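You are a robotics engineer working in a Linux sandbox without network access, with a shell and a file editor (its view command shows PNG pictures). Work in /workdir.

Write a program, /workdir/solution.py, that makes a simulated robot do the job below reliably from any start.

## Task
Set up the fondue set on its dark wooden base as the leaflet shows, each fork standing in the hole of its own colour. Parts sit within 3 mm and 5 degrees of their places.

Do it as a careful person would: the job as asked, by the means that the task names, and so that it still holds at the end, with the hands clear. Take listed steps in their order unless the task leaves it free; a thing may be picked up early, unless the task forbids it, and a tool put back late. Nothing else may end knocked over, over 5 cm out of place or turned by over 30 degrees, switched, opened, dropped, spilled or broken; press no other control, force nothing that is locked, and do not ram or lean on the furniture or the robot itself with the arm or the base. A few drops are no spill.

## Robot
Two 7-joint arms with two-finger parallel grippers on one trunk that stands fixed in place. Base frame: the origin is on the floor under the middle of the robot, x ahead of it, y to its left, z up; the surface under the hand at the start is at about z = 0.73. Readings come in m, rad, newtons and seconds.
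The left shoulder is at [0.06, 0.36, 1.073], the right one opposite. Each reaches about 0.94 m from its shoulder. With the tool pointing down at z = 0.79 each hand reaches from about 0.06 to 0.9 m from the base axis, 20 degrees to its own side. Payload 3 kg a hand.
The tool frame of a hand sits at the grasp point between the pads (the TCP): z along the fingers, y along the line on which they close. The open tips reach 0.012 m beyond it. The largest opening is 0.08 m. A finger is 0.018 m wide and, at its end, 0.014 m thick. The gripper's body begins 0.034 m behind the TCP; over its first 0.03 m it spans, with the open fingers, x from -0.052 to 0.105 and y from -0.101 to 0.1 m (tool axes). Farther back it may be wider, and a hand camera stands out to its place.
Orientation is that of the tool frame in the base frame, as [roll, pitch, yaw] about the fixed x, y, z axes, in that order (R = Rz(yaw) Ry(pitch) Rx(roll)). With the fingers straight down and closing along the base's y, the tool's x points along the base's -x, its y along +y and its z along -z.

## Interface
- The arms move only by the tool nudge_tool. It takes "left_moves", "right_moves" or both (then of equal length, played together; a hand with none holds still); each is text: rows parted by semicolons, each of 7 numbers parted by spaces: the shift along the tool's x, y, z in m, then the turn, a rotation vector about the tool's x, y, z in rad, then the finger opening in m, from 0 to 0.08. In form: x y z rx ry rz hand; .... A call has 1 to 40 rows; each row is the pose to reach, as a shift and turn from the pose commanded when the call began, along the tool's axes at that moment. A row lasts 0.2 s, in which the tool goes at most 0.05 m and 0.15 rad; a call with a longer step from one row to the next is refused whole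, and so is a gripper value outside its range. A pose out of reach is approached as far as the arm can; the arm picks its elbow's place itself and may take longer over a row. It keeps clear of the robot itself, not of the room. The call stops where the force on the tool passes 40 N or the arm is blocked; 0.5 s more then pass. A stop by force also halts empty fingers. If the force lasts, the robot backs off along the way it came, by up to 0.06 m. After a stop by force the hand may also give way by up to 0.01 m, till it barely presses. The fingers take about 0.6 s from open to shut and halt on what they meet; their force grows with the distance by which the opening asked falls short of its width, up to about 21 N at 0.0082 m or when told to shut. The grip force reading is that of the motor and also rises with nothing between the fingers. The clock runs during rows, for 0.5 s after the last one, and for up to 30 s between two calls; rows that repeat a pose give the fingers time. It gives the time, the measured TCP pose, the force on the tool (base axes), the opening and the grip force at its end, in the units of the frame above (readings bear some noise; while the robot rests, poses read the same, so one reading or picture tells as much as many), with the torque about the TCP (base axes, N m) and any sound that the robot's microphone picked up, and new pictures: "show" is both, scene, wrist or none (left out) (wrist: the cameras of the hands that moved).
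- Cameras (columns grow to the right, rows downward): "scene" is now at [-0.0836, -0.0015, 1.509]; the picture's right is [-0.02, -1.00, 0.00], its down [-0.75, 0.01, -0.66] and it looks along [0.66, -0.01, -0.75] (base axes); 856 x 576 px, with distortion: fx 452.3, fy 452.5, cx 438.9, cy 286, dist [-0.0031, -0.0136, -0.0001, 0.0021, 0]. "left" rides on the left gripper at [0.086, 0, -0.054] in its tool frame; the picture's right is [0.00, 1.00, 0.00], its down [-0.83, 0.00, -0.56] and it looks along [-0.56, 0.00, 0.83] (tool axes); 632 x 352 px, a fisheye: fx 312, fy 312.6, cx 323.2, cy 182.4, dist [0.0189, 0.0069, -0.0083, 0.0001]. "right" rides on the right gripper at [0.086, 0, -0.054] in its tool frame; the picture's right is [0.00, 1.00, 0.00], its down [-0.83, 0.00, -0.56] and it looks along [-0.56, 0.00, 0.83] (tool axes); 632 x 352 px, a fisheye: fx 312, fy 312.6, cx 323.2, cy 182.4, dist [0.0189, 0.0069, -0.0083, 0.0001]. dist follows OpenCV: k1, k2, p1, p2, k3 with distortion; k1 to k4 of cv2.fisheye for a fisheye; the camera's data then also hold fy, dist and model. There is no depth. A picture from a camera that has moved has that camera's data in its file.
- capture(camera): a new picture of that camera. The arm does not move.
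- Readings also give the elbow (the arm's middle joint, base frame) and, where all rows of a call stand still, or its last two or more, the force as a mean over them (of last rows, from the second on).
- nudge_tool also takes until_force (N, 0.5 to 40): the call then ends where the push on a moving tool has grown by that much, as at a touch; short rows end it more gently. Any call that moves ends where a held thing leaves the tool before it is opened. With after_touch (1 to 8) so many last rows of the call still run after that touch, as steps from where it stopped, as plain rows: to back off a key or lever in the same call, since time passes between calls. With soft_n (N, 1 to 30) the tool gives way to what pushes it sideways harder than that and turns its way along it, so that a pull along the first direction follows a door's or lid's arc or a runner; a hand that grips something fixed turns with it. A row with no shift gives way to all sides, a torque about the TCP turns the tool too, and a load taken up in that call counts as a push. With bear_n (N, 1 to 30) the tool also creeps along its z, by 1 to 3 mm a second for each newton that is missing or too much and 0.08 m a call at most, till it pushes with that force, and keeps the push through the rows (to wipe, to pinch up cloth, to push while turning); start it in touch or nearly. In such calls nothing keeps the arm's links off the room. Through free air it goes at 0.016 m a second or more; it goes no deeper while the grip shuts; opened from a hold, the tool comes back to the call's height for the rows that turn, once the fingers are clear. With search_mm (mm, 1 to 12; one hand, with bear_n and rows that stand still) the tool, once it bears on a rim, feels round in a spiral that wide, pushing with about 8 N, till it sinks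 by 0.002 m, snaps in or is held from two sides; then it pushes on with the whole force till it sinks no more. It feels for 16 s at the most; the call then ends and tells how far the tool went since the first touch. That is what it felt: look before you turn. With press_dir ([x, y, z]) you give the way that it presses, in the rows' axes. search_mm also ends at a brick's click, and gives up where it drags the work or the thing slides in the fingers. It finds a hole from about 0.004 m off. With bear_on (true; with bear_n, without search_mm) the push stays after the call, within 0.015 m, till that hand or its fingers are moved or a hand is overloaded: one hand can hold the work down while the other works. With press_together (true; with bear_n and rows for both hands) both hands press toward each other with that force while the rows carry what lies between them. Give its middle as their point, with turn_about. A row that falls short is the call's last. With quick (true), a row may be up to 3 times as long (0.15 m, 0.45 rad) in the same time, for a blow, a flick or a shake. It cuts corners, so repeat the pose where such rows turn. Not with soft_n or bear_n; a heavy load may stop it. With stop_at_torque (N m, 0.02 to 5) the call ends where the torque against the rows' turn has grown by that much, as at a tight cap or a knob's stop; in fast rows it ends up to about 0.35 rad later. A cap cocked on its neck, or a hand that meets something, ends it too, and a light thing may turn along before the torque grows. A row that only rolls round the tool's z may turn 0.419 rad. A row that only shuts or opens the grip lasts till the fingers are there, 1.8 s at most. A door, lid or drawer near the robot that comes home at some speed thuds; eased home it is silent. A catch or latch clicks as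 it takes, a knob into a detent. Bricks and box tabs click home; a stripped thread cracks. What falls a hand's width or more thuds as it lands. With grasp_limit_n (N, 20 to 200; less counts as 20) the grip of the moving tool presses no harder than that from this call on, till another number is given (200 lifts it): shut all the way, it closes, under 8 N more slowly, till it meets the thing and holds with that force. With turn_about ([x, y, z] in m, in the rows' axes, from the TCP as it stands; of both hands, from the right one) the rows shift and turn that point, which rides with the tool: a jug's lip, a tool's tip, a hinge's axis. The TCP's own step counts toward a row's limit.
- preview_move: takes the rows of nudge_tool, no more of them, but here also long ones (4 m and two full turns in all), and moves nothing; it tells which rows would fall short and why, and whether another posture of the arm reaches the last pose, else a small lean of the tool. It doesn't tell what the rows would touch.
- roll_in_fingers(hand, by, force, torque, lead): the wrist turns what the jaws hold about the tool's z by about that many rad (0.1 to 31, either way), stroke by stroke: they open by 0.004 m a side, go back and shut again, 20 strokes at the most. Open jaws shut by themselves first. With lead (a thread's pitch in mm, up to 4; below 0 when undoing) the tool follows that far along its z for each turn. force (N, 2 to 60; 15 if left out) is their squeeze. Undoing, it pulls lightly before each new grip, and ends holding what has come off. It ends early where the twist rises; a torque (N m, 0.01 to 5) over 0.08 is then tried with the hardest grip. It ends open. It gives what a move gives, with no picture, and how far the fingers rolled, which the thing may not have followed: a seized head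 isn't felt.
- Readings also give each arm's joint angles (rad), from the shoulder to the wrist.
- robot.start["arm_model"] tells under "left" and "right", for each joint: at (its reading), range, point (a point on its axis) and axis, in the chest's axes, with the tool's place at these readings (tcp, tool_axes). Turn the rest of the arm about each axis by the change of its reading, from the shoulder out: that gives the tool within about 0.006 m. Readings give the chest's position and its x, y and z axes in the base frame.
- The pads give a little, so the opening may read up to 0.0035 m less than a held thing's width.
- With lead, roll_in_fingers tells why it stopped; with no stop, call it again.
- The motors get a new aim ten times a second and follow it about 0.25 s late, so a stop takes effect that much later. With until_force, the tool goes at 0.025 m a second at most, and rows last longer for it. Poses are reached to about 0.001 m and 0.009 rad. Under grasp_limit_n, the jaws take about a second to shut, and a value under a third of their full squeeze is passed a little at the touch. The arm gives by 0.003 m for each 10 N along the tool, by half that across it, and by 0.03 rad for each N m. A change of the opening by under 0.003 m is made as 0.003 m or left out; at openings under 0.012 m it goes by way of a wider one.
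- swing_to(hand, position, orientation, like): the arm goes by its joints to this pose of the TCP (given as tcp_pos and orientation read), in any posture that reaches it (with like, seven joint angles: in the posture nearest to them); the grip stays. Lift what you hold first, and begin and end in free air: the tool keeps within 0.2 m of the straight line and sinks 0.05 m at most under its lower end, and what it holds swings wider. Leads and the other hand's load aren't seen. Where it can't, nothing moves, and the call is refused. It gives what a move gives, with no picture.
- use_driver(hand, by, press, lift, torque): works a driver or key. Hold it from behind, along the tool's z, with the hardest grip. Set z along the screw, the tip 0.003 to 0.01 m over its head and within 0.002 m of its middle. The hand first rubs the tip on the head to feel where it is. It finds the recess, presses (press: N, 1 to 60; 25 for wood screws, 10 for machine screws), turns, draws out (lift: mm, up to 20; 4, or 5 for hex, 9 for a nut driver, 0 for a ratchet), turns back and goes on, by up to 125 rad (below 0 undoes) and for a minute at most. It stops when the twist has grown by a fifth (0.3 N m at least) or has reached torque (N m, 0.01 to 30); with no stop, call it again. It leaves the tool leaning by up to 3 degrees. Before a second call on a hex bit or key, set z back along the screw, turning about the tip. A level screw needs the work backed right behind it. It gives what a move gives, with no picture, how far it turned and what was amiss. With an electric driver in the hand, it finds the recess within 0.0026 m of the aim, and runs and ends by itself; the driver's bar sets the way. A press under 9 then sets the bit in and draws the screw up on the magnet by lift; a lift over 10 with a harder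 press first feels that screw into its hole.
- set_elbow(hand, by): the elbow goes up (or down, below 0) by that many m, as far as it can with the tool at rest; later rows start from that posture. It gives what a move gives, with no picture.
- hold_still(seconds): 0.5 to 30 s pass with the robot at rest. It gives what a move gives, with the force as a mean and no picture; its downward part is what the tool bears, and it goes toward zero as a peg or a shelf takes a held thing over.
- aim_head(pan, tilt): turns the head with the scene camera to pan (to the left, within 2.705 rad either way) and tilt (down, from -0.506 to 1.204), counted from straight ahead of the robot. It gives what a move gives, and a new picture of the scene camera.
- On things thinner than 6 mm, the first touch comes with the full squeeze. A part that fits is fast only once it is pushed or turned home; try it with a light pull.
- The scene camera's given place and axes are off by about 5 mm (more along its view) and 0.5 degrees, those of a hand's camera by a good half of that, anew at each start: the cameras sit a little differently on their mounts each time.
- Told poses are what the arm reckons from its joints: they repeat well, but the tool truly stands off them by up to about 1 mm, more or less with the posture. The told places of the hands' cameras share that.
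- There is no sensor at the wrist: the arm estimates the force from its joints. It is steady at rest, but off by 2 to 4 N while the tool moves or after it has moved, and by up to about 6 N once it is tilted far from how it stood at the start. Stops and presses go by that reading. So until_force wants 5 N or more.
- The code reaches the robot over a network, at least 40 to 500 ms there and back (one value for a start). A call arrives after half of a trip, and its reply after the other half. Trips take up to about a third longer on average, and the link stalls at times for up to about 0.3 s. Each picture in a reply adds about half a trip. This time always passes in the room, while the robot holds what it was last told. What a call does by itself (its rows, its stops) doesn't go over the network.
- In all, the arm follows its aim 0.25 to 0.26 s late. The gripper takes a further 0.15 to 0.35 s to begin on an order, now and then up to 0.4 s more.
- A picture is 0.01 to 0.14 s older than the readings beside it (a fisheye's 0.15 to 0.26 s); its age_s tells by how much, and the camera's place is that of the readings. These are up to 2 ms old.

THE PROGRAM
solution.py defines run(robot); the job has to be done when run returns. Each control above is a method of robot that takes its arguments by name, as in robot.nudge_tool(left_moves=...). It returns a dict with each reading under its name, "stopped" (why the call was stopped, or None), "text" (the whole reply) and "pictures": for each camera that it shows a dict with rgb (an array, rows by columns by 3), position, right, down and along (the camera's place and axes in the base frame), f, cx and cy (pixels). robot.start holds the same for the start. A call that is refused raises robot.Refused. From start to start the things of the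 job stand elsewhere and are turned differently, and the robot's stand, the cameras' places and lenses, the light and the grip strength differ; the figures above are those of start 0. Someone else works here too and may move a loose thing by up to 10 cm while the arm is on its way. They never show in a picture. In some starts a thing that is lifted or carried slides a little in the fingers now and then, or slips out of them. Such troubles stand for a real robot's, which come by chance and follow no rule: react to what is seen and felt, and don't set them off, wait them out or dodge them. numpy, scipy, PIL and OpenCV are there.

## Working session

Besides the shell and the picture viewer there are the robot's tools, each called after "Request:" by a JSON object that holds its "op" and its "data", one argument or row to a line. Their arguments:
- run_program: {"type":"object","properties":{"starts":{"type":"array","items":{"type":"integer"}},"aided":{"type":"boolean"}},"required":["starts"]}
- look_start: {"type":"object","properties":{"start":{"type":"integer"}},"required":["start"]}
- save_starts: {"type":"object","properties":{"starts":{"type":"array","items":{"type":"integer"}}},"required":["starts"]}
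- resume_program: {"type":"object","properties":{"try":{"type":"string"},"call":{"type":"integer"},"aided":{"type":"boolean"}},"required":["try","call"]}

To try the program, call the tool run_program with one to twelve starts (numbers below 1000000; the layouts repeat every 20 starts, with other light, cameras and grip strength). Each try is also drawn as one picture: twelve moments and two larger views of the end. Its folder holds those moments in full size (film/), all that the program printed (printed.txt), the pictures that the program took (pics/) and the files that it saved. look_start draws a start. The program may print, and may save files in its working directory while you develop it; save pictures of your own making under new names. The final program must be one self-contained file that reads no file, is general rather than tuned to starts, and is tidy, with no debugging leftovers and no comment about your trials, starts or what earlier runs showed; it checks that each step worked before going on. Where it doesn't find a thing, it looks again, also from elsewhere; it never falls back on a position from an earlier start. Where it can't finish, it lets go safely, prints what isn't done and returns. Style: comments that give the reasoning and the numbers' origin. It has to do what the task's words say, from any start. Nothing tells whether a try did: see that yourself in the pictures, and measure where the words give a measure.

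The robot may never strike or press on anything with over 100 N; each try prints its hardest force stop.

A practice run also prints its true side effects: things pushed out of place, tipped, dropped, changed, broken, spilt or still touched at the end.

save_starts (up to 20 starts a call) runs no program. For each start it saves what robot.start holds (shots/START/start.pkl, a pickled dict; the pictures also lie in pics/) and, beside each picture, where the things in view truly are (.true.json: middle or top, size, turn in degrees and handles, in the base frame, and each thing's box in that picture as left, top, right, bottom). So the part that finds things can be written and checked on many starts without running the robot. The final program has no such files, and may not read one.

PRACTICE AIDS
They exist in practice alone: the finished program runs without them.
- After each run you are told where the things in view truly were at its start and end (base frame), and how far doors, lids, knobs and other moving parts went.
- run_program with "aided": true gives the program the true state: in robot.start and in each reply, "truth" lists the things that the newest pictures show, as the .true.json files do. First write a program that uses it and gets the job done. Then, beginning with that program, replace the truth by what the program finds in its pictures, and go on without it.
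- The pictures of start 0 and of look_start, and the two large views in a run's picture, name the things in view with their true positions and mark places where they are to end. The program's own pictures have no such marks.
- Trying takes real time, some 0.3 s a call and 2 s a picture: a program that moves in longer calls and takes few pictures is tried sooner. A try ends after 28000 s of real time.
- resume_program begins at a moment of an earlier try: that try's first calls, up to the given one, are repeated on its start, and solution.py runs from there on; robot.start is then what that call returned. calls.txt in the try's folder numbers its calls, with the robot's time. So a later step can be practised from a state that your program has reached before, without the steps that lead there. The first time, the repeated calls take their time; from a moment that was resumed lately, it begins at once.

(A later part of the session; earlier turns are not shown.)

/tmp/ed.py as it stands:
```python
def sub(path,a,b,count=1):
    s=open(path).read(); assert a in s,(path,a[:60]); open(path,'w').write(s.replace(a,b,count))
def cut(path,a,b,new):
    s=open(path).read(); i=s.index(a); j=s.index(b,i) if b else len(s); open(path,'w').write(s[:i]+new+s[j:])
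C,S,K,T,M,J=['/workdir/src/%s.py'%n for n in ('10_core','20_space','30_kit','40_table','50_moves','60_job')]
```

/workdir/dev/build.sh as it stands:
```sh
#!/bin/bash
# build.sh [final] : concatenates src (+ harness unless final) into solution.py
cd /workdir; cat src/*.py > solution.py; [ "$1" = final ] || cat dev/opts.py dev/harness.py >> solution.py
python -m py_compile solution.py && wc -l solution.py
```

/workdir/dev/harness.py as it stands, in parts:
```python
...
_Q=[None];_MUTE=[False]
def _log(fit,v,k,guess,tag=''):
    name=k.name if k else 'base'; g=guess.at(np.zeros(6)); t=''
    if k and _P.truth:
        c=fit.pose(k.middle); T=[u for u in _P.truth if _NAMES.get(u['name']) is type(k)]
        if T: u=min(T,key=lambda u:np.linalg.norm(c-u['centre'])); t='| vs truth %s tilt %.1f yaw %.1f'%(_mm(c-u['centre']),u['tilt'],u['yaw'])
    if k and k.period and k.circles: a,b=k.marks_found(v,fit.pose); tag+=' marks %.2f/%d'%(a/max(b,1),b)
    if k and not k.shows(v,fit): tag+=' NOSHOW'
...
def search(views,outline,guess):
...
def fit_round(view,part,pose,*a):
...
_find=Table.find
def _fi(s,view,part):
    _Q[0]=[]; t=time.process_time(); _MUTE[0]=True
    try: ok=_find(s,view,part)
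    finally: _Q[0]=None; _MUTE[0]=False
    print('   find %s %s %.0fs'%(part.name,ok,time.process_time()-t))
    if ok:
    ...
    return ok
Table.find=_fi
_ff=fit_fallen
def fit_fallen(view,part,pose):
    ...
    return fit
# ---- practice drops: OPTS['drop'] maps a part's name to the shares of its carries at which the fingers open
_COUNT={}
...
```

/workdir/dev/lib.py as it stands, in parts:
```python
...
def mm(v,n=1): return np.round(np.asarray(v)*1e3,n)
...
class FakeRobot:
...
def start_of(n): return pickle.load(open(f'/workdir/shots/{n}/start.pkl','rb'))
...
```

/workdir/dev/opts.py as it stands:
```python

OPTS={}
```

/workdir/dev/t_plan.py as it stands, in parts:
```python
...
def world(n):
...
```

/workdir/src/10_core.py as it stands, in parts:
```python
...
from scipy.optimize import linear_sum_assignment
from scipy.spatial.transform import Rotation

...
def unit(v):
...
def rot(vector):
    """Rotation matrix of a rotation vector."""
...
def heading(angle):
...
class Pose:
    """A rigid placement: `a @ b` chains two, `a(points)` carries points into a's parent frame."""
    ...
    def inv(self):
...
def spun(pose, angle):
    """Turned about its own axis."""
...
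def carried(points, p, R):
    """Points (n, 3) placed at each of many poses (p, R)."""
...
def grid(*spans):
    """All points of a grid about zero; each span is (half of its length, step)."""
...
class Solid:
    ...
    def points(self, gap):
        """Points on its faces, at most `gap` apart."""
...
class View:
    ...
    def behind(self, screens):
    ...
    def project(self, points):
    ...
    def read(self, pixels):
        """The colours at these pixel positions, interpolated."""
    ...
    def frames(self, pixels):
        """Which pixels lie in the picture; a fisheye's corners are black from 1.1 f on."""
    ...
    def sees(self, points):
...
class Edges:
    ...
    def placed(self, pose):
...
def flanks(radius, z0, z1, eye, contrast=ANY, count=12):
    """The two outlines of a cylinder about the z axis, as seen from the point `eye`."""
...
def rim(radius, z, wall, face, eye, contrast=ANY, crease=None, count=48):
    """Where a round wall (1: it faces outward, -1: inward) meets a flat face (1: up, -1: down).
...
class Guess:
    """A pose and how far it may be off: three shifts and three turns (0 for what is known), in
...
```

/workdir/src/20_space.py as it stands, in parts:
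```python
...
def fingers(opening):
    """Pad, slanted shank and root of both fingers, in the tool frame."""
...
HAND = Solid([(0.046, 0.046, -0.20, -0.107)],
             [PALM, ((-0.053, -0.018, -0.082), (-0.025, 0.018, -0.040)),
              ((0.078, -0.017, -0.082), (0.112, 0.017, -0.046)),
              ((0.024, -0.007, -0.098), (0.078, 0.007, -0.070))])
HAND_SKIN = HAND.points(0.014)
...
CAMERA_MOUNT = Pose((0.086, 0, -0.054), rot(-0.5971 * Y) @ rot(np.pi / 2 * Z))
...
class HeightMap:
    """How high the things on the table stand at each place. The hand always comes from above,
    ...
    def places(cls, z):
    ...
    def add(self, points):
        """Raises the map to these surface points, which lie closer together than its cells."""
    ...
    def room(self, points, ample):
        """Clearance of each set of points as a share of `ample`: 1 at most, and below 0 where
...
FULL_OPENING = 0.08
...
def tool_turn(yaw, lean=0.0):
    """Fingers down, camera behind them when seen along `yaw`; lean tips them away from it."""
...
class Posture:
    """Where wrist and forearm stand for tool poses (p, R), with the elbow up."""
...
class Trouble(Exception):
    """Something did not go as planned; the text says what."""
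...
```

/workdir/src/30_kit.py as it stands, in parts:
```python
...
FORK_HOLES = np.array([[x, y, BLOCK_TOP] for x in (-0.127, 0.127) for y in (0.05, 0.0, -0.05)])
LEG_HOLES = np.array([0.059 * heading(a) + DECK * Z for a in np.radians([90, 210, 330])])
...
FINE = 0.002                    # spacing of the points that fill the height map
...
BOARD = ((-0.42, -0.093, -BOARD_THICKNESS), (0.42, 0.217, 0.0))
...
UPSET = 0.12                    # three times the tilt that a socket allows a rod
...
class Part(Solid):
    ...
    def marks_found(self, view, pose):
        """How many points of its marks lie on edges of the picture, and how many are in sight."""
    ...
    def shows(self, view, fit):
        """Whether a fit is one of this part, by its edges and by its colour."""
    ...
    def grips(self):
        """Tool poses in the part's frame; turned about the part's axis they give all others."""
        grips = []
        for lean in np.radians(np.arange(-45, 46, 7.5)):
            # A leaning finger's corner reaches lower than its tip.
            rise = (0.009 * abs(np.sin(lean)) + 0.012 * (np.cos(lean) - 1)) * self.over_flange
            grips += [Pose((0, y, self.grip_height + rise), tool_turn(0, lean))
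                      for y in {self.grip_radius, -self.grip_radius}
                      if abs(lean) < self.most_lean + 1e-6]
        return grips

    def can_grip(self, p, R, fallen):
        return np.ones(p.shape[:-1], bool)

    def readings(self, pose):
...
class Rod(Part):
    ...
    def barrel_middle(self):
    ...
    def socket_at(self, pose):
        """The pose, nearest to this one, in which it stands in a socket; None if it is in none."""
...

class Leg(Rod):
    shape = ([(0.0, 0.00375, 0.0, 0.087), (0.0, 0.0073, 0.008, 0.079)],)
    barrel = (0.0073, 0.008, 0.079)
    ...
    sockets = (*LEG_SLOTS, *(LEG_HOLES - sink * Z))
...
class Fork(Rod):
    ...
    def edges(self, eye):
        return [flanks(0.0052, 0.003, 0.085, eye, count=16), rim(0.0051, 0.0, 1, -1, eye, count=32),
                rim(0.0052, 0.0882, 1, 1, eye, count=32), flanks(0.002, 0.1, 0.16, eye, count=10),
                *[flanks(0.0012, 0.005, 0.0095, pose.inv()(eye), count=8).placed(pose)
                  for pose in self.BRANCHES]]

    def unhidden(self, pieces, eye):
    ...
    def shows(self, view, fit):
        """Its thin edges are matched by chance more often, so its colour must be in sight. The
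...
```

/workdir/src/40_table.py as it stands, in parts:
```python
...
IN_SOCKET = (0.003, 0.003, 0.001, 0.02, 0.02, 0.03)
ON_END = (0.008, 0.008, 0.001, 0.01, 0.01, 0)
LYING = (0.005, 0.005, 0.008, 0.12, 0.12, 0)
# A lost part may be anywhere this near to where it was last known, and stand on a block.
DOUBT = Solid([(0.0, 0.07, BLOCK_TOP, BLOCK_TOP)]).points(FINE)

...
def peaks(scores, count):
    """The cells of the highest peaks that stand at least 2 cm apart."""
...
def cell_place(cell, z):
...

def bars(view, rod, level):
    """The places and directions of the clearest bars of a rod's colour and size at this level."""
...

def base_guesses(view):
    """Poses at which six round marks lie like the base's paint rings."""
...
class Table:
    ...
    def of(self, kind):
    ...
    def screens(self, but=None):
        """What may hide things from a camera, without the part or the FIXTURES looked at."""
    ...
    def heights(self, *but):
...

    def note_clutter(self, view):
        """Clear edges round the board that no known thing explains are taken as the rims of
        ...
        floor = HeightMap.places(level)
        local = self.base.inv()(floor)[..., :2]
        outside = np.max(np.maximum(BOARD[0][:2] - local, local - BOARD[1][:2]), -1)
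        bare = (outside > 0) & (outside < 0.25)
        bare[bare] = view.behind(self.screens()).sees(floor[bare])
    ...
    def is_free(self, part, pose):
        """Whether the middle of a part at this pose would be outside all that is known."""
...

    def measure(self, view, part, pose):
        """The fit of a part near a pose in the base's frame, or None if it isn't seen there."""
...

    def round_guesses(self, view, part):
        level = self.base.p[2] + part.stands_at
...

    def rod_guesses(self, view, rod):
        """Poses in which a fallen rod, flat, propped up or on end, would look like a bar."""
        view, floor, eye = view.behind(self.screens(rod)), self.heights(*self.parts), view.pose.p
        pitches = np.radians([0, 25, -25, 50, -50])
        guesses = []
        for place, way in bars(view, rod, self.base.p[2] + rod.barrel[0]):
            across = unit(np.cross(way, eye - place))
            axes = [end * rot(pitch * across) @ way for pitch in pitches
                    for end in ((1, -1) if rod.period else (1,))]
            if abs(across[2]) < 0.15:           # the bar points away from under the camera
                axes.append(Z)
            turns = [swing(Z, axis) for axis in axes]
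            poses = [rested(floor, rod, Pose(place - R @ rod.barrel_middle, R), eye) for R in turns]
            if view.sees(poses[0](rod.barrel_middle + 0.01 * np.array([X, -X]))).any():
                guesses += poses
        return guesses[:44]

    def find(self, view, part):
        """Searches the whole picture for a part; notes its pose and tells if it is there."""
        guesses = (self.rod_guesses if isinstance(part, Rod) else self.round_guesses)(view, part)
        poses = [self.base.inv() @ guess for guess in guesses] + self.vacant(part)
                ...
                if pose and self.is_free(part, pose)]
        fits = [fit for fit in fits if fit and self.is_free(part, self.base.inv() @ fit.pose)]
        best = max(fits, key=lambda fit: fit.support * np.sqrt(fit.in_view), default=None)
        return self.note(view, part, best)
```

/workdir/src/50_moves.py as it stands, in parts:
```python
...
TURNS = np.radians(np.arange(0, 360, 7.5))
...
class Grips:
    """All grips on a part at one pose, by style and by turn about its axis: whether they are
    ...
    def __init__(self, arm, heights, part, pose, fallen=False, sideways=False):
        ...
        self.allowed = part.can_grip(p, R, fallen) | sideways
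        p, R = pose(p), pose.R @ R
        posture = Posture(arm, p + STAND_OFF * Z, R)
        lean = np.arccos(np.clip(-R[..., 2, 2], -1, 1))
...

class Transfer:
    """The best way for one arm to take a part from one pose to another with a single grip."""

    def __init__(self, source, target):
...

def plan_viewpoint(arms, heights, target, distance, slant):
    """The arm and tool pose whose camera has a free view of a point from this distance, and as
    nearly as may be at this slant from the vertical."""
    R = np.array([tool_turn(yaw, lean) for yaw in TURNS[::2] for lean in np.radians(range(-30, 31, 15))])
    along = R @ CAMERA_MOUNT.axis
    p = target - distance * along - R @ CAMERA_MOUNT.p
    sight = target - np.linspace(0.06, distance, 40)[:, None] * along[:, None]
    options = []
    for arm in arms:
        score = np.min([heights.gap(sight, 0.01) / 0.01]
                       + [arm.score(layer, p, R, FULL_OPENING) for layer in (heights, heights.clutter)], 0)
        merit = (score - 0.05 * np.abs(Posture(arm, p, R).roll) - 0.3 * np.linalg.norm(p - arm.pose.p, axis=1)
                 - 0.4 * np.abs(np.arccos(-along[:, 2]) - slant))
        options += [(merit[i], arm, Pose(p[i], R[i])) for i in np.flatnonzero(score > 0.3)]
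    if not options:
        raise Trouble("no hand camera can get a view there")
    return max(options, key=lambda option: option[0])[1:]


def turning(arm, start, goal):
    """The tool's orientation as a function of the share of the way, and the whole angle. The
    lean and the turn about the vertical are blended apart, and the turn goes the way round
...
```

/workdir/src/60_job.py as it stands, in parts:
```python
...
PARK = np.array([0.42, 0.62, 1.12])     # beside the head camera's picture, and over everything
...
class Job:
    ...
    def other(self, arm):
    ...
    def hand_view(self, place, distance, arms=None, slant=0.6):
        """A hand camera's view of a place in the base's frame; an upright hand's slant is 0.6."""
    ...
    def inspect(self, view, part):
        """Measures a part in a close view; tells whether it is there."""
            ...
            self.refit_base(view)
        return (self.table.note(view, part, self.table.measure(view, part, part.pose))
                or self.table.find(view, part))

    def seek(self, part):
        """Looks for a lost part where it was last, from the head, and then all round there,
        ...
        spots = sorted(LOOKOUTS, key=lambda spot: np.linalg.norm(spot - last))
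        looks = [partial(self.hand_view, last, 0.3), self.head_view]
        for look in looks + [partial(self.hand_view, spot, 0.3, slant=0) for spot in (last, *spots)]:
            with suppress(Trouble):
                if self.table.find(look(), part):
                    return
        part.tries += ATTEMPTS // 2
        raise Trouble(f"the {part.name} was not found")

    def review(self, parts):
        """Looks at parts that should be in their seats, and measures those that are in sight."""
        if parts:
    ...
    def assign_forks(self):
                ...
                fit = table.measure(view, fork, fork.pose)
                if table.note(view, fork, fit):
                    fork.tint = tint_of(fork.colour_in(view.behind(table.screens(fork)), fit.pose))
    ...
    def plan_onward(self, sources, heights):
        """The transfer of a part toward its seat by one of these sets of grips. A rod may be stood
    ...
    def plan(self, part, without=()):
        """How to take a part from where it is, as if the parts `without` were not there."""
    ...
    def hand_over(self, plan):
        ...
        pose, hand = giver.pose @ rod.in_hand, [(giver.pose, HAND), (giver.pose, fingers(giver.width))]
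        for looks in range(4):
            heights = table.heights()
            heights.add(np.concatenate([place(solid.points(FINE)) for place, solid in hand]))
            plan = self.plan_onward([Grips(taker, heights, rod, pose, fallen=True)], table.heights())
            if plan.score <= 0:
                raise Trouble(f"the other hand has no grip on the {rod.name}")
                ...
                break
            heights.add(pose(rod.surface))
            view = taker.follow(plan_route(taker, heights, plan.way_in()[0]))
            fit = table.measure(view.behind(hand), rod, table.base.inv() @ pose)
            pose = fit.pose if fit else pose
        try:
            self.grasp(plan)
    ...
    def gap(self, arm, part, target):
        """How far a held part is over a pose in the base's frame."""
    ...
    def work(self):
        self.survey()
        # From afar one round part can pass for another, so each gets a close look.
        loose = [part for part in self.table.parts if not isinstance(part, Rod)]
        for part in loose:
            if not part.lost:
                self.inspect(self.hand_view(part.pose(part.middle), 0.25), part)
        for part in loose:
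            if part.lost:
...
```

View /tmp/a.png

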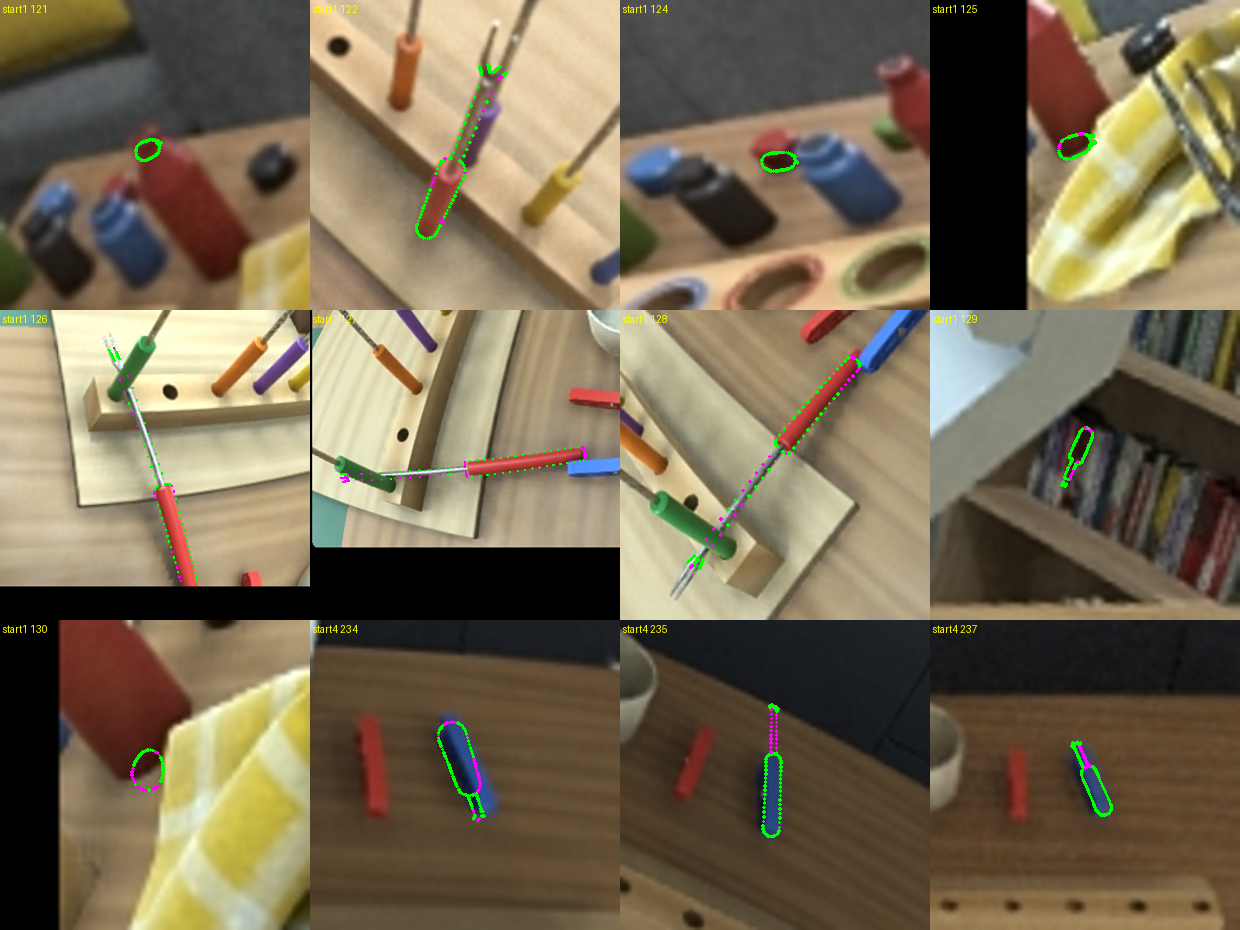

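```bash
cd /workdir && cat > /tmp/e4.py <<'EOF'
exec(open('/tmp/ed.py').read())
cut(T,'ON_END = ','# A lost part','''ON_END = (0.008, 0.008, 0.001, 0.01, 0.01, 0)
LYING = (0.005, 0.002, 0.008, 0.03, 0.1, 0)     # x across the rod and level, z along it
HELD_UP = (0.003, 0.003, 0.005, 0.08, 0.08, 0)
''')
cut(T,'def bars(','def base_guesses','''def bars(view, rod, level, where):
    """The places and directions of the clearest bars of a rod's colour and size at this level,
    among the cells `where`."""
    radius, bottom, top = rod.barrel
    pixels = view.project(HeightMap.places(level))
    likeness = rod.likeness(view.read(pixels)).astype(np.float32)
    offsets = grid(*[((top - bottom) / 2, HeightMap.CELL)] * 2) @ [1, 1j]
    angles, scores = np.radians(np.arange(0, 180, 7.5)), []
    for angle in angles:
        local = offsets * np.exp(-1j * angle)
        strips = [np.exp(-0.5 * ((local.imag - side * (radius + 0.007)) / 0.002) ** 2)
                  * (np.abs(local.real) < 0.4 * (top - bottom)) for side in (0, 1, -1)]
        middle, left, right = (cv2.filter2D(likeness, -1, strip / strip.sum()) for strip in strips)
        scores.append(middle - np.maximum(left, right))
    scores = np.array(scores) * view.frames(pixels) * where
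    return [(cell_place(cell, level), heading(angles[np.argmax(scores[:, cell[0], cell[1]])]))
            for cell in peaks(scores.max(0), 12)]


def resting(floor, rod, place, way, eye):
    """The pose in which a rod rests on the floor and looks, from `eye`, as if its barrel were at
    `place` and it pointed along `way`. One picture tells a thin thing's distance and pitch poorly,
    so each pitch is slid along the line of sight till it bears, and the lowest of them is kept."""
    radius, bottom, top = rod.barrel
    spine = np.arange(0, rod.height, 0.004)
    radii = np.where((spine >= bottom) & (spine < top), radius, 0.002)
    sight = unit(place - eye)
    slides = place + np.arange(-0.2, 0.1, 0.0005)[:, None] * sight
    across, poses = unit(np.cross(way, sight)), []
    level = unit(np.cross(across, Z))
    for pitch in np.radians(np.arange(-75, 76, 2.5)):
        axis = rot(pitch * across) @ level * np.sign(level @ way)
        underside = np.outer(spine - rod.barrel_middle[2], axis) - np.outer(radii, Z)
        middle = slides[np.argmax(floor.gap(underside + slides[:, None]) < 0) - 1]
        side = unit(np.cross(Z, axis))
        R = np.column_stack([side, np.cross(axis, side), axis])
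        poses.append(Pose(middle - R @ rod.barrel_middle, R))
    return min(poses, key=lambda pose: pose(rod.surface.mean(0))[2])


def fit_rod(view, rod, pose, sigma):
    """Fits a rod that is in no socket, so that its turn has to be sought all round."""
    frame = pose @ Pose(rod.barrel_middle)
    fit = search([view], rod.outline, Guess(pose, sigma, frame))
    if rod.period and fit.support > 0.45:
        fits = [search([view], rod.outline, Guess(spun(fit.pose, turn), 0.4 * np.array(sigma), frame))
                for turn in np.arange(0, rod.period, np.pi / 6)]
        fit = max(fits, key=lambda fit: fit.merit)
    return fit


''')
cut(T,'    def measure(','    def round_guesses','''    def measure_rod(self, view, rod, pose):
        # A rod that is in a socket is nearer to its middle than an earlier look can tell.
        socket = rod.socket_at(pose)
        if socket:
            return search([view], rod.outline, Guess(self.base @ socket, IN_SOCKET))
        pose = self.base @ pose
        if pose.tilt < UPSET:
            return fit_rod(view, rod, pose, ON_END)
        floor = self.heights(*self.of(Rod))
        for fitting in (lambda pose: search([view], rod.outline, Guess(pose, LYING, pose @ Pose(rod.barrel_middle))),
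                        lambda pose: fit_rod(view, rod, pose, LYING)):
            fit = fitting(resting(floor, rod, pose(rod.barrel_middle), pose.axis, view.pose.p))
            pose = fit.pose
            if fit.support < 0.4:
                break
        return fit

    def measure(self, view, part, pose):
        """The fit of a part near a pose in the base's frame, or None if it isn't seen there."""
        view = view.behind(self.screens(part))
        if isinstance(part, Rod):
            fit = self.measure_rod(view, part, pose)
            # Many things look like a fork's handle, so a loose one must show its steel too.
            needed = 0.0 if part.socket_at(self.base.inv() @ fit.pose) else 0.4
        else:
            fit = fit_round(view, part, self.base @ pose, 0.005, 0.1)
            # The head camera's word on the turn is only a first guess; a hand's must be sure.
            needed = 0.6 if view.arm else 0.0
        if part.period and needed:
            found, in_sight = part.marks_found(view, fit.pose)
            if found < needed * max(in_sight, 16):
                return None
        return fit if part.shows(view, fit) else None

    def note(self, part, fit):
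        """Takes a part's pose from a fit, or counts it as lost if there is none."""
        part.lost = fit is None
        if fit:
            part.pose = self.base.inv() @ fit.pose
            part.fallen = isinstance(part, Rod) and not part.socket_at(part.pose)
        return not part.lost

''')
cut(T,'    def rod_guesses','    def find(','''    def rod_guesses(self, view, rod):
        """Poses in which a fallen rod, lying or on end, would look like a bar in the picture. A
        hand camera is trusted with that up to 0.5 m, where the rod is 6 pixels wide."""
        level, eye = self.base.p[2] + rod.barrel[0], view.pose.p
        where = self.beyond_board(level) < 0.35
        if view.arm:
            where &= np.linalg.norm(HeightMap.places(level) - eye, axis=-1) < 0.5
        floor, guesses = self.heights(*self.of(Rod)), []
        for place, way in bars(view, rod, level, where):
            guesses += [resting(floor, rod, place, end * way, eye) for end in (1, -1)[:1 + bool(rod.period)]]
            # One that stands on end points away from under the camera.
            if abs(unit(np.cross(way, eye - place))[2]) < 0.15:
                middle = place + (eye - place) * (rod.barrel_middle[2] - rod.barrel[0]) / (eye - place)[2]
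                guesses.append(Pose(middle - rod.barrel_middle))
        view = view.behind(self.screens(rod))
        return [pose for pose in guesses if view.sees(pose(rod.patch_points)).any()]

''')
sub(T,'''        local = self.base.inv()(floor)[..., :2]
        outside = np.max(np.maximum(BOARD[0][:2] - local, local - BOARD[1][:2]), -1)
''','''        outside = self.beyond_board(level)
''')
sub(T,'''    def note_clutter(''','''    def beyond_board(self, level):
        """How far each cell of the height map is outside the board."""
        local = self.base.inv()(HeightMap.places(level))[..., :2]
        return np.max(np.maximum(BOARD[0][:2] - local, local - BOARD[1][:2]), -1)

    def note_clutter(''')
sub(T,'return self.note(view, part, best)','return self.note(part, best)')
sub(T,'''    def find(self, view, part):
        """Searches the whole picture for a part; notes its pose and tells if it is there."""
''','''    def find(self, view, part, decoys=()):
        """Searches the whole picture for a part, except at the places of things that have already
        passed for it; notes its pose and tells if it is there."""
''')
sub(T,'''        fits = [fit for fit in fits if fit and self.is_free(part, self.base.inv() @ fit.pose)]
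''','''        fits = [fit for fit in fits if fit and self.is_free(part, self.base.inv() @ fit.pose)
                and all(np.linalg.norm(fit.pose(part.middle) - decoy) > 0.03 for decoy in decoys)]
''')
sub(K,'''                rim(0.0052, 0.0882, 1, 1, eye, count=32), flanks(0.002, 0.1, 0.16, eye, count=10),
                *[flanks(0.0012, 0.005, 0.0095, pose.inv()(eye), count=8).placed(pose)
                  for pose in self.BRANCHES]]
''','''                rim(0.0052, 0.0882, 1, 1, eye, count=32)]

    def marks(self, eye):
        return [flanks(0.002, 0.1, 0.16, eye, count=10)] + [
            flanks(0.0012, 0.005, 0.0095, pose.inv()(eye), count=8).placed(pose) for pose in self.BRANCHES]
''')
sub(J,'self.table.note(view, part, self','self.table.note(part, self')
sub(J,'table.note(view, fork, fit)','table.note(fork, fit)')
cut(J,'        looks = [partial(','        part.tries += ATT','''        looks = [partial(self.hand_view, last, 0.3), self.head_view]
        looks += [partial(self.hand_view, spot, 0.3, slant=0) for spot in (last, *spots)]
        decoys = []
        for look in looks:
            with suppress(Trouble):
                if self.table.find(look(), part, decoys):
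                    decoys.append(self.table.base(part.pose(part.middle)))
                    if self.confirm(part):
                        return
''')
sub(J,'''    def seek(''','''    def confirm(self, part):
        """Takes a close look at a part seen from afar, where one thing can pass for another."""
        part.lost = True                        # so the hand keeps well above it
        return self.inspect(self.hand_view(part.pose(part.middle), 0.25), part)

    def seek(''')
sub(J,'''        # From afar one round part can pass for another, so each gets a close look.
''','')
sub(J,'''                self.inspect(self.hand_view(part.pose(part.middle), 0.25), part)
        for''','''                self.confirm(part)
        for''')
sub(J,'''            fit = table.measure(view.behind(hand), rod, table.base.inv() @ pose)
            pose = fit.pose if fit else pose
''','''            fit = fit_rod(view.behind(hand), rod, pose, HELD_UP)
            pose = fit.pose if fit.support > 0.45 else pose
''')
H='/workdir/dev/harness.py'
sub(H,'def _fi(s,view,part):','def _fi(s,view,part,*a):'); sub(H,'ok=_find(s,view,part)','ok=_find(s,view,part,*a)')
cut(H,'_ff=fit_fallen','# ---- practice','''_ff=fit_rod
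def fit_rod(view,part,pose,sg):
    old,_Q[0]=_Q[0],[]
    try: fit=_ff(view,part,pose,sg)
    finally: _Q[0]=old
    if old is None: _log(fit,view,part,Guess(pose,np.ones(6)),' loose')
    return fit
''')
sub(H,'if k and k.period and k.circles:','if k and k.period:')
EOF
python /tmp/e4.py && dev/build.sh && python /tmp/t7.py
```

```text
2200 solution.py
014_start1 121 right inview True found True 16s [ 4.  -0.3 -0.6] tilt 0.2 0
014_start1 122 right inview True found True 14s [ 2.8  2.9 -0.7] tilt 0.3 0
014_start1 124 scene inview True found True 15s [ 57.4   1.9 -65.5] tilt 100.1 0
014_start1 125 left inview True found True 8s [-0.4 -0.7 -0.6] tilt 0.3 0
014_start1 126 left inview True found True 9s [-2.6  2.6  0.1] tilt 74.8 75
014_start1 127 left inview True found True 9s [-2.2  0.6 -3.3] tilt 76.1 75
014_start1 128 left inview True found True 9s [-2.   3.3 -0.6] tilt 73.1 75
014_start1 129 left inview False found False 3s
014_start1 130 left inview False found False 10s
014_start4 234 right inview False found False 6s
014_start4 235 right inview False found False 6s
014_start4 237 scene inview True found True 10s [-6.5  2.4 -0.8] tilt 89.5 90
014_start4 238 right inview True found True 6s [-4.5 -1.2 -2.5] tilt 91.1 90
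014_start4 239 right inview False found False 4s
014_start4 240 right inview False found False 5s
014_start4 241 right inview False found False 5s
```

```bash
cd /workdir && cat > /tmp/e5.py <<'EOF'
exec(open('/tmp/ed.py').read())
cut(M,'def plan_viewpoint','def turning(','''def plan_viewpoint(arms, heights, target, distance, slant):
    """The arm and tool pose whose camera has a free view of a point from this distance, or from
    a little further if need be, and as nearly as may be at this slant from the vertical."""
    R = np.array([tool_turn(yaw, np.radians(lean)) for yaw in TURNS[::2] for lean in range(-30, 31, 15)])
    along = R @ CAMERA_MOUNT.axis
    options = []
    for arm, further in itertools.product(arms, (0, 0.05, 0.1)):
        p = target - (distance + further) * along - R @ CAMERA_MOUNT.p
        sight = target - np.linspace(0.06, distance, 40)[:, None] * along[:, None]
        scores = [arm.score(layer, p, R, FULL_OPENING) for layer in (heights, heights.clutter)]
        score = np.minimum.reduce([*scores, heights.gap(sight, 0.01) / 0.01])
        merit = (score - 0.05 * np.abs(Posture(arm, p, R).roll) - 5 * further
                 - 0.3 * np.linalg.norm(p - arm.pose.p, axis=1)
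                 - 0.4 * np.abs(np.arccos(-along[:, 2]) - slant))
        options += [(merit[i], arm, Pose(p[i], R[i])) for i in np.flatnonzero(score > 0.3)]
    if not options:
        raise Trouble("no hand camera can get a view there")
    return max(options, key=lambda option: option[0])[1:]


''')
EOF
python /tmp/e5.py; cat > dev/t_hand.py <<'EOF'
__name__='x'
exec(open('/workdir/dev/t_plan.py').read())
rng=np.random.default_rng(int(sys.argv[2]) if len(sys.argv)>2 else 0)
for n in eval(sys.argv[1]):
    T=world(n); job=Job(FakeRobot(start_of(n))); job.table=T
    for a in job.arms: a.pose=Pose(PARK*(1,-a.mirror,1),tool_turn(-0.6*a.mirror))
    for trial in range(5):
        rod=T.of(Fork)[rng.integers(6)] if trial<4 else T.of(Leg)[0]; old=rod.pose
        rod.seat=Pose((FORK_HOLES if trial<4 else LEG_HOLES)[rng.integers(6 if trial<4 else 3)]-rod.sink*Z)
        floor=T.heights(*T.of(Rod))
        while True:
            at=T.base(np.array([rng.uniform(-.3,.45),rng.uniform(-.2,.2),0])); pose=resting(floor,rod,at,heading(rng.uniform(0,6.3)),at+Z)
            if T.is_free(rod,T.base.inv()@pose) and T.heights(rod).gap(pose(rod.skin))>-.003 and pose(rod.middle)[2]<.80: break
        rod.pose=T.base.inv()@pose; rod.fallen=True; t0=time.time(); pl=job.plan(rod)
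        s='%d %s at %s tilt %.0f: %s %s score %.2f lean %.0f hold %s'%(n,rod.name,mm(rod.pose(rod.barrel_middle),0),np.degrees(pose.tilt),pl.arm.side,'SIDE' if pl.sideways else 'direct',pl.score,np.degrees(np.arccos(-pl.tool.axis[2])),mm((pl.source.inv()@pl.tool).p[2],0))
        if pl.score>0 and pl.sideways:
            g=pl.target@pl.source.inv()@pl.tool; s+=' | up lean %.0f cam %s |'%(np.degrees(np.arccos(-g.axis[2])),'low' if g.R[2,0]<0 else 'high'); taker=job.other(pl.arm)
            keep,rod.pose=rod.pose,None
            H=T.heights(); H.add(g(HAND.points(FINE))); H.add(g(fingers(.01).points(FINE)))
            for turn in (0,.8,1.57,2.4)[:4 if trial<4 else 1]:
                p2=job.plan_onward([Grips(taker,H,rod,spun(pl.target,turn),fallen=True)],T.heights())
                s+=' %.2f/%.0f%s'%(p2.score,np.degrees(np.arccos(-p2.tool.axis[2])),'' if np.linalg.norm((T.base.inv()@p2.target).p-rod.seat.p)<.002 else '*')
        print(s,'%.0fs'%(time.time()-t0),flush=True); rod.pose=old; rod.fallen=False
EOF
python dev/t_hand.py "[0,1,4,7,12]"
```

```text
0 fork at [ -98. -184.   -3.] tilt 90: right SIDE score 0.58 lean 15 hold 15.0 | up lean 60 cam high | 1.00/45 1.00/45 1.00/0 1.00/45 1s
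0 fork at [108. 174.  13.] tilt 80: left SIDE score 1.00 lean 5 hold 55.0 | up lean 31 cam low | 1.00/45 1.00/45 1.00/45 1.00/45 2s
0 fork at [ 343. -187.   -3.] tilt 90: left direct score -10.27 lean 90 hold 175.0 1s
0 fork at [  17. -189.   -3.] tilt 90: left direct score -5.93 lean 90 hold 175.0 1s
0 leg at [185.  46.   7.] tilt 90: left direct score -11.50 lean 90 hold 60.0 0s
1 fork at [241.  10.  82.] tilt 117: left SIDE score 1.00 lean 45 hold 15.0 | up lean 30 cam low | 1.00/45 1.00/45 1.00/24 1.00/45 1s
1 fork at [129. -71.  57.] tilt 102: right SIDE score 1.00 lean 13 hold 35.0 | up lean 45 cam high | 1.00/45* 1.00/45* 1.00/8* 1.00/45* 2s
1 fork at [ 167. -166.   -3.] tilt 90: left direct score -18.17 lean 90 hold 175.0 1s
1 fork at [-120.  151.   18.] tilt 88: left direct score -3.74 lean 88 hold 175.0 1s
1 leg at [ -48. -140.   -1.] tilt 90: left direct score -6.44 lean 90 hold 60.0 0s
4 fork at [-127. -179.   -3.] tilt 90: right SIDE score 0.60 lean 0 hold 15.0 | up lean 45 cam high | 1.00/45 1.00/45 1.00/0 1.00/45 1s
4 fork at [-232.   32.   23.] tilt 92: left SIDE score 1.00 lean 8 hold 15.0 | up lean 45 cam high | 1.00/45 1.00/45 1.00/45 1.00/45 1s
4 fork at [-150.  177.   16.] tilt 83: left direct score -7.97 lean 85 hold 175.0 1s
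4 fork at [172. 171.  34.] tilt 83: right SIDE score 1.00 lean 17 hold 110.0 | up lean 31 cam low | -2.98/72 -0.29/46 1.00/45 0.33/32 2s
4 leg at [ 75. -30.  27.] tilt 90: left SIDE score 0.57 lean 15 hold 28.0 | up lean 31 cam low | -26.91/56 1s
7 fork at [73. 12. 45.] tilt 97: right SIDE score 1.00 lean 23 hold 110.0 | up lean 31 cam low | -2.55/64 0.33/61* 1.00/45* 0.33/51* 2s
7 fork at [251.  84.   5.] tilt 90: left direct score -5.83 lean 90 hold 175.0 1s
7 fork at [247. 171.  43.] tilt 105: right SIDE score 0.33 lean 22 hold 110.0 | up lean 60 cam low | 1.00/45* 1.00/45* 1.00/45* 1.00/45* 2s
7 fork at [348. 192.  40.] tilt 97: left SIDE score 0.67 lean 38 hold 15.0 | up lean 45 cam low | 1.00/45 1.00/45 1.00/45 1.00/45 1s
7 leg at [-188.  189.   16.] tilt 75: left direct score -6.52 lean 79 hold 60.0 0s
12 fork at [  60. -107.    3.] tilt 92: right SIDE score 0.14 lean 8 hold 110.0 | up lean 45 cam low | 1.00/45 1.00/45 1.00/45 1.00/45 1s
12 fork at [ 398. -184.   -3.] tilt 90: left direct score -8.91 lean 90 hold 175.0 1s
12 fork at [-279.   88.   28.] tilt 92: right SIDE score 1.00 lean 18 hold 110.0 | up lean 31 cam low | -2.56/64 0.33/61 1.00/45 0.33/51 2s
12 fork at [ 85. 172.  18.] tilt 75: right SIDE score 1.00 lean 0 hold 75.0 | up lean 31 cam low | 1.00/45 1.00/45 1.00/45 1.00/45 1s
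12 leg at [-250.  -62.    7.] tilt 90: left direct score -4.39 lean 90 hold 60.0 0s
```

```bash
cd /workdir && cat > /tmp/e6.py <<'EOF'
exec(open('/tmp/ed.py').read())
cut(K,'        grips = []\n        for lean in np.radians([75','class Leg','''        grips = []
        for z, side, degrees in itertools.product(self.holds, (1, -1), (75, 90, 105)):
            # The camera, or the hand's lean, may be toward its top only where that leaves the
            # other hand room.
            if z + 0.11 < self.grip_height or side == 1 and degrees >= 90:
                lean = np.radians(degrees)
                short = 0.012 * np.sin(lean) + 0.009 * abs(np.cos(lean)) - self.barrel[0] + 0.0015
                grips.append(Pose((-side * short, 0, z), tool_turn(0, side * lean)))
        return grips


''')
EOF
python /tmp/e6.py; sed -i 's/for trial in range(5):/for trial in range(7):/; s/rng.uniform(-.3,.45),rng.uniform(-.2,.2)/rng.uniform(-.2,.45),rng.uniform(-.12,.2)/' dev/t_hand.py; python dev/t_hand.py "[0,1,4,7]" 1
cat > dev/opts.py <<'EOF'

OPTS=dict(only=[2,3,4,8,9,10,11,12,13],drop=dict(leg=[.5,.25,.75],fork=[.5,.3,.7,.15,.6,.85]))
EOF
dev/build.sh
```

```text
0 fork at [418. -74.   7.] tilt 95: left SIDE score 0.58 lean 9 hold 110.0 | up lean 45 cam low | 1.00/45 1.00/45 1.00/23 1.00/45 1s
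0 fork at [ 75. 145.   7.] tilt 92: right SIDE score 0.33 lean 13 hold 75.0 | up lean 60 cam low | 0.58/60 0.48/30 0.39/0 0.39/33 1s
0 fork at [-182.  121.   17.] tilt 75: right SIDE score 0.16 lean 7 hold 15.0 | up lean 31 cam high | 1.00/45 1.00/45 1.00/0 1.00/45 1s
0 fork at [-113.    9.   51.] tilt 100: right SIDE score 1.00 lean 25 hold 15.0 | up lean 30 cam low | 0.58/60 0.48/30 0.39/0 0.39/33 1s
0 leg at [437. 188.   4.] tilt 80: left SIDE score 0.33 lean 25 hold 18.0 | up lean 60 cam low | 1.00/45 1s
0 leg at [430.  45.   5.] tilt 100: left direct score -3.73 lean 97 hold 60.0 0s
0 leg at [-174.   49.    7.] tilt 90: left direct score -3.14 lean 90 hold 60.0 0s
1 fork at [132. 121.   5.] tilt 90: right SIDE score 0.60 lean 0 hold 15.0 | up lean 45 cam low | 1.00/45* 1.00/45* 1.00/45* 1.00/45* 2s
1 fork at [244. 132.  32.] tilt 100: left direct score -3.73 lean 97 hold 175.0 1s
1 fork at [-76. -94.  20.] tilt 100: right SIDE score 0.58 lean 5 hold 15.0 | up lean 60 cam low | 1.00/45 1.00/45 1.00/45 1.00/45 1s
1 fork at [370.  31.   7.] tilt 92: left direct score -9.01 lean 92 hold 175.0 1s
1 leg at [-195.   87.   15.] tilt 83: left direct score -15.75 lean 85 hold 60.0 0s
1 leg at [-17. -51.  27.] tilt 90: right SIDE score 0.57 lean 0 hold 28.0 | up lean 45 cam low | -18.16/60 1s
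1 leg at [113. 166.   7.] tilt 90: right SIDE score 0.57 lean 0 hold 18.0 | up lean 45 cam low | 0.59/37* 1s
4 fork at [-40. 126.  36.] tilt 100: left SIDE score 0.58 lean 5 hold 15.0 | up lean 60 cam high | 1.00/45 1.00/45 1.00/0 1.00/45 1s
4 fork at [ 44. -19.  34.] tilt 80: right SIDE score 1.00 lean 5 hold 15.0 | up lean 31 cam high | 1.00/45 1.00/45 1.00/16 1.00/45 1s
4 fork at [  58. -118.   -3.] tilt 90: right SIDE score 0.60 lean 0 hold 110.0 | up lean 45 cam low | 1.00/45 1.00/45 1.00/23 1.00/45 1s
4 fork at [-131.   83.   57.] tilt 110: left SIDE score 1.00 lean 25 hold 35.0 | up lean 45 cam high | 1.00/45 1.00/45 1.00/38 1.00/45 1s
4 leg at [225.  18.   7.] tilt 90: left direct score -7.61 lean 90 hold 60.0 0s
4 leg at [153. -57.  13.] tilt 90: left direct score -2.91 lean 90 hold 60.0 0s
4 leg at [296. 103.   7.] tilt 90: left direct score -2.91 lean 90 hold 60.0 0s
7 fork at [74. 93. 23.] tilt 97: right SIDE score 0.68 lean 11 hold 55.0 | up lean 45 cam high | 0.40/56 0.44/34 1.00/45* 1.00/45* 2s
7 fork at [91. -2. 52.] tilt 92: right SIDE score 1.00 lean 18 hold 35.0 | up lean 31 cam low | 1.00/45* 1.00/45* 1.00/45* 1.00/45* 2s
7 fork at [-16. -19.  31.] tilt 83: right SIDE score 1.00 lean 8 hold 15.0 | up lean 31 cam high | 0.62/60 0.64/25 1.00/45* 1.00/45* 2s
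7 fork at [432. 128.   5.] tilt 90: left SIDE score 0.23 lean 8 hold 15.0 | up lean 45 cam low | 1.00/45 1.00/45 1.00/45 1.00/45 1s
7 leg at [294.  71.   7.] tilt 90: left direct score -2.94 lean 90 hold 60.0 0s
7 leg at [125. -95.  27.] tilt 40: left direct score -0.72 lean 57 hold 60.0 0s
7 leg at [142. -72.  52.] tilt 90: left SIDE score 1.00 lean 8 hold 28.0 | up lean 45 cam low | -18.28/56 1s
2203 solution.py
```

```bash
cd /workdir && cat > /tmp/e7.py <<'EOF'
exec(open('/tmp/ed.py').read())
sub(C,'from scipy.spatial.transform','from scipy.spatial import KDTree\nfrom scipy.spatial.transform')
sub(M,'''        p, R = pose(p), pose.R @ R
        posture''','''        p, R = self.tools = pose(p), pose.R @ R
        posture''')
sub(M,'''

class Transfer:''','''
    def avoid(self, points):
        """Marks down the grips that bring the hand near these points of the other hand. The two
        fingers' tips do come to 11 mm of each other."""
        tree, ok = KDTree(points), self.score > 0
        for skin, ample in ((fingers(self.part.opening).points(0.007), 0.01), (HAND_SKIN, 0.025)):
            gaps = tree.query(carried(skin, *self.tools)[ok], distance_upper_bound=ample)[0].min(-1)
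            self.score[ok] = np.minimum(self.score[ok], 2 * gaps / ample - 1)
        return self


class Transfer:''')
sub(J,'''        for looks in range(4):
            heights = table.heights()
            heights.add(np.concatenate([place(solid.points(FINE)) for place, solid in hand]))
            plan = self.plan_onward([Grips(taker, heights, rod, pose, fallen=True)], table.heights())
''','''        surface = np.concatenate([place(solid.points(FINE)) for place, solid in hand])
        for looks in range(4):
            heights = table.heights()
            plan = self.plan_onward([Grips(taker, heights, rod, pose, fallen=True).avoid(surface)], heights)
''')
sub(J,'heights.add(pose(rod.surface))','heights.add(np.concatenate([surface, pose(rod.surface)]))')
sub('/workdir/dev/t_hand.py',"H=T.heights(); H.add(g(HAND.points(FINE))); H.add(g(fingers(.01).points(FINE)))","H=T.heights(); S_=np.concatenate([g(HAND.points(FINE)),g(fingers(.01).points(FINE))])")
sub('/workdir/dev/t_hand.py',"fallen=True)],","fallen=True).avoid(S_)],")
EOF
python /tmp/e7.py; python dev/t_hand.py "[0,1,4,7]" 1 | grep SIDE | cut -c1-170; dev/build.sh
```

```text
0 fork at [418. -74.   7.] tilt 95: left SIDE score 0.58 lean 9 hold 110.0 | up lean 45 cam low | 1.00/45 1.00/45 1.00/23 1.00/45 2s
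0 fork at [ 75. 145.   7.] tilt 92: right SIDE score 0.33 lean 13 hold 75.0 | up lean 60 cam low | 0.58/60 0.48/30 0.39/0 0.39/33 2s
0 fork at [-182.  121.   17.] tilt 75: right SIDE score 0.16 lean 7 hold 15.0 | up lean 31 cam high | 1.00/45 1.00/45 1.00/8 1.00/45 2s
0 fork at [-113.    9.   51.] tilt 100: right SIDE score 1.00 lean 25 hold 15.0 | up lean 30 cam low | 0.58/60 0.48/30 0.39/0 0.39/33 2s
0 leg at [437. 188.   4.] tilt 80: left SIDE score 0.33 lean 25 hold 18.0 | up lean 60 cam low | 1.00/45 1s
1 fork at [132. 121.   5.] tilt 90: right SIDE score 0.60 lean 0 hold 15.0 | up lean 45 cam low | 1.00/45* 1.00/45* 1.00/45* 1.00/45* 2s
1 fork at [-76. -94.  20.] tilt 100: right SIDE score 0.58 lean 5 hold 15.0 | up lean 60 cam low | 1.00/45 1.00/45 1.00/45 1.00/45 2s
1 leg at [-17. -51.  27.] tilt 90: right SIDE score 0.57 lean 0 hold 28.0 | up lean 45 cam low | 0.72/57* 1s
1 leg at [113. 166.   7.] tilt 90: right SIDE score 0.57 lean 0 hold 18.0 | up lean 45 cam low | 0.95/57* 1s
4 fork at [-40. 126.  36.] tilt 100: left SIDE score 0.58 lean 5 hold 15.0 | up lean 60 cam high | 1.00/45 1.00/45 1.00/0 1.00/45 2s
4 fork at [ 44. -19.  34.] tilt 80: right SIDE score 1.00 lean 5 hold 15.0 | up lean 31 cam high | 1.00/45 1.00/45 1.00/16 1.00/45 2s
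4 fork at [  58. -118.   -3.] tilt 90: right SIDE score 0.60 lean 0 hold 110.0 | up lean 45 cam low | 1.00/45 1.00/45 1.00/23 1.00/45 2s
4 fork at [-131.   83.   57.] tilt 110: left SIDE score 1.00 lean 25 hold 35.0 | up lean 45 cam high | 1.00/45 1.00/45 1.00/38 1.00/45 2s
7 fork at [74. 93. 23.] tilt 97: right SIDE score 0.68 lean 11 hold 55.0 | up lean 45 cam high | 0.40/56 0.44/34 1.00/45* 1.00/45* 2s
7 fork at [91. -2. 52.] tilt 92: right SIDE score 1.00 lean 18 hold 35.0 | up lean 31 cam low | 1.00/45* 1.00/45* 1.00/45* 1.00/45* 2s
7 fork at [-16. -19.  31.] tilt 83: right SIDE score 1.00 lean 8 hold 15.0 | up lean 31 cam high | 0.62/60 0.64/25 1.00/45* 1.00/45* 2s
7 fork at [432. 128.   5.] tilt 90: left SIDE score 0.23 lean 8 hold 15.0 | up lean 45 cam low | 1.00/45 1.00/45 1.00/45 1.00/45 2s
7 leg at [142. -72.  52.] tilt 90: left SIDE score 1.00 lean 8 hold 28.0 | up lean 45 cam low | 1.00/45 1s
2213 solution.py
```

Request:
{"op": "run_program", "data": {
  "starts": [0],
  "aided": true
}}

```text
start 0: the program ran to its end; ended at 758 s after 146 calls; force stops 0; side effects: none; picture: runs/015_start0/film.png
truly, at the start (base frame, m): burner cup middle [0.447, 0.09, 0.754], turned -26.0 degrees; burner crown middle [0.525, -0.07, 0.751], turned 90.0 degrees; stand leg middle [0.515, -0.15, 0.786], turned 90.0 degrees; stand leg middle [0.515, -0.195, 0.786], turned 90.0 degrees; stand leg middle [0.515, -0.24, 0.786], turned 90.0 degrees; pot ring middle [0.695, -0.43, 0.751], turned 90.0 degrees; cheese pot middle [0.647, 0.211, 0.779], turned -169.0 degrees; splash collar middle [0.537, -0.35, 0.751], turned 90.0 degrees; fondue fork middle [0.525, 0.253, 0.836], turned 90.0 degrees; fondue fork middle [0.525, 0.127, 0.836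], turned 90.0 degrees; fondue fork middle [0.525, 0.295, 0.836], turned 90.0 degrees; fondue fork middle [0.525, 0.085, 0.836], turned 90.0 degrees; fondue fork middle [0.525, 0.211, 0.836], turned 90.0 degrees; fondue fork middle [0.525, 0.169, 0.836], turned 90.0 degrees; fondue parts board middle [0.615, -0.1, 0.749], turned 90.0 degrees; fondue base middle [0.677, -0.1, 0.761], turned 90.0 degrees
truly, at the end (base frame, m): burner cup middle [0.447, 0.09, 0.754], turned -26.0 degrees; burner crown middle [0.525, -0.07, 0.751], turned 90.0 degrees; stand leg middle [0.706, -0.048, 0.794], turned -34.0 degrees; stand leg middle [0.618, -0.099, 0.794], turned 169.0 degrees; stand leg middle [0.593, -0.134, 0.788], turned 96.0 degrees; pot ring middle [0.695, -0.43, 0.751], turned 90.0 degrees; cheese pot middle [0.647, 0.211, 0.779], turned -169.0 degrees; splash collar middle [0.537, -0.35, 0.751], turned 90.0 degrees; fondue fork middle [0.692, -0.103, 0.764], turned -179.0 degrees; fondue fork middle [0.525, 0.127, 0.836], turned 90.0 degrees; fondue fork middle [0.525, 0.295, 0.836], turned 90.0 degrees; fondue fork middle [0.525, 0.085, 0.836], turned 90.0 degrees; fondue fork middle [0.525, 0.211, 0.836], turned 90.0 degrees; fondue fork middle [0.525, 0.169, 0.836], turned 90.0 degrees; teal t-shirt middle [0.418, 0.578, 0.752], its own corners (two of the hem, then the upper outer ends) [[0.376, 0.598, 0.731], [0.411, 0.564, 0.752], [0.334, 0.645, 0.733], [0.386, 0.504, 0.731]], the middle of its top edge [0.517, 0.656, 0.734], 24% lying open; fondue leaflet middle [0.35, -0.3, 0.863], turned 90.0 degrees
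 TROUBLES ['#16 practice drop', '#47 practice drop', '#67 practice drop', '#80 nothing is there to bear the leg', '#80 the right arm has no way there within its reach', '#112 practice drop', '#114 no grip on the fork has room and reach', '#131 no hand camera can get a view there', '#137 no hand camera can get a view there', '#142 the fork was not found', '#142 no hand camera can get a view there', '#145 no grip on the fork has room and reach', '#145 the fork did not get to its place'] misfits le0.4 le0.2 le0.2 foinf fo128.5 fo176.9 fo70.2 fo79.5 fo58.5 ['Not done: the fork did not get to its place. Not in place: fork, fork, fork, fork, fork, fork.\n']
```

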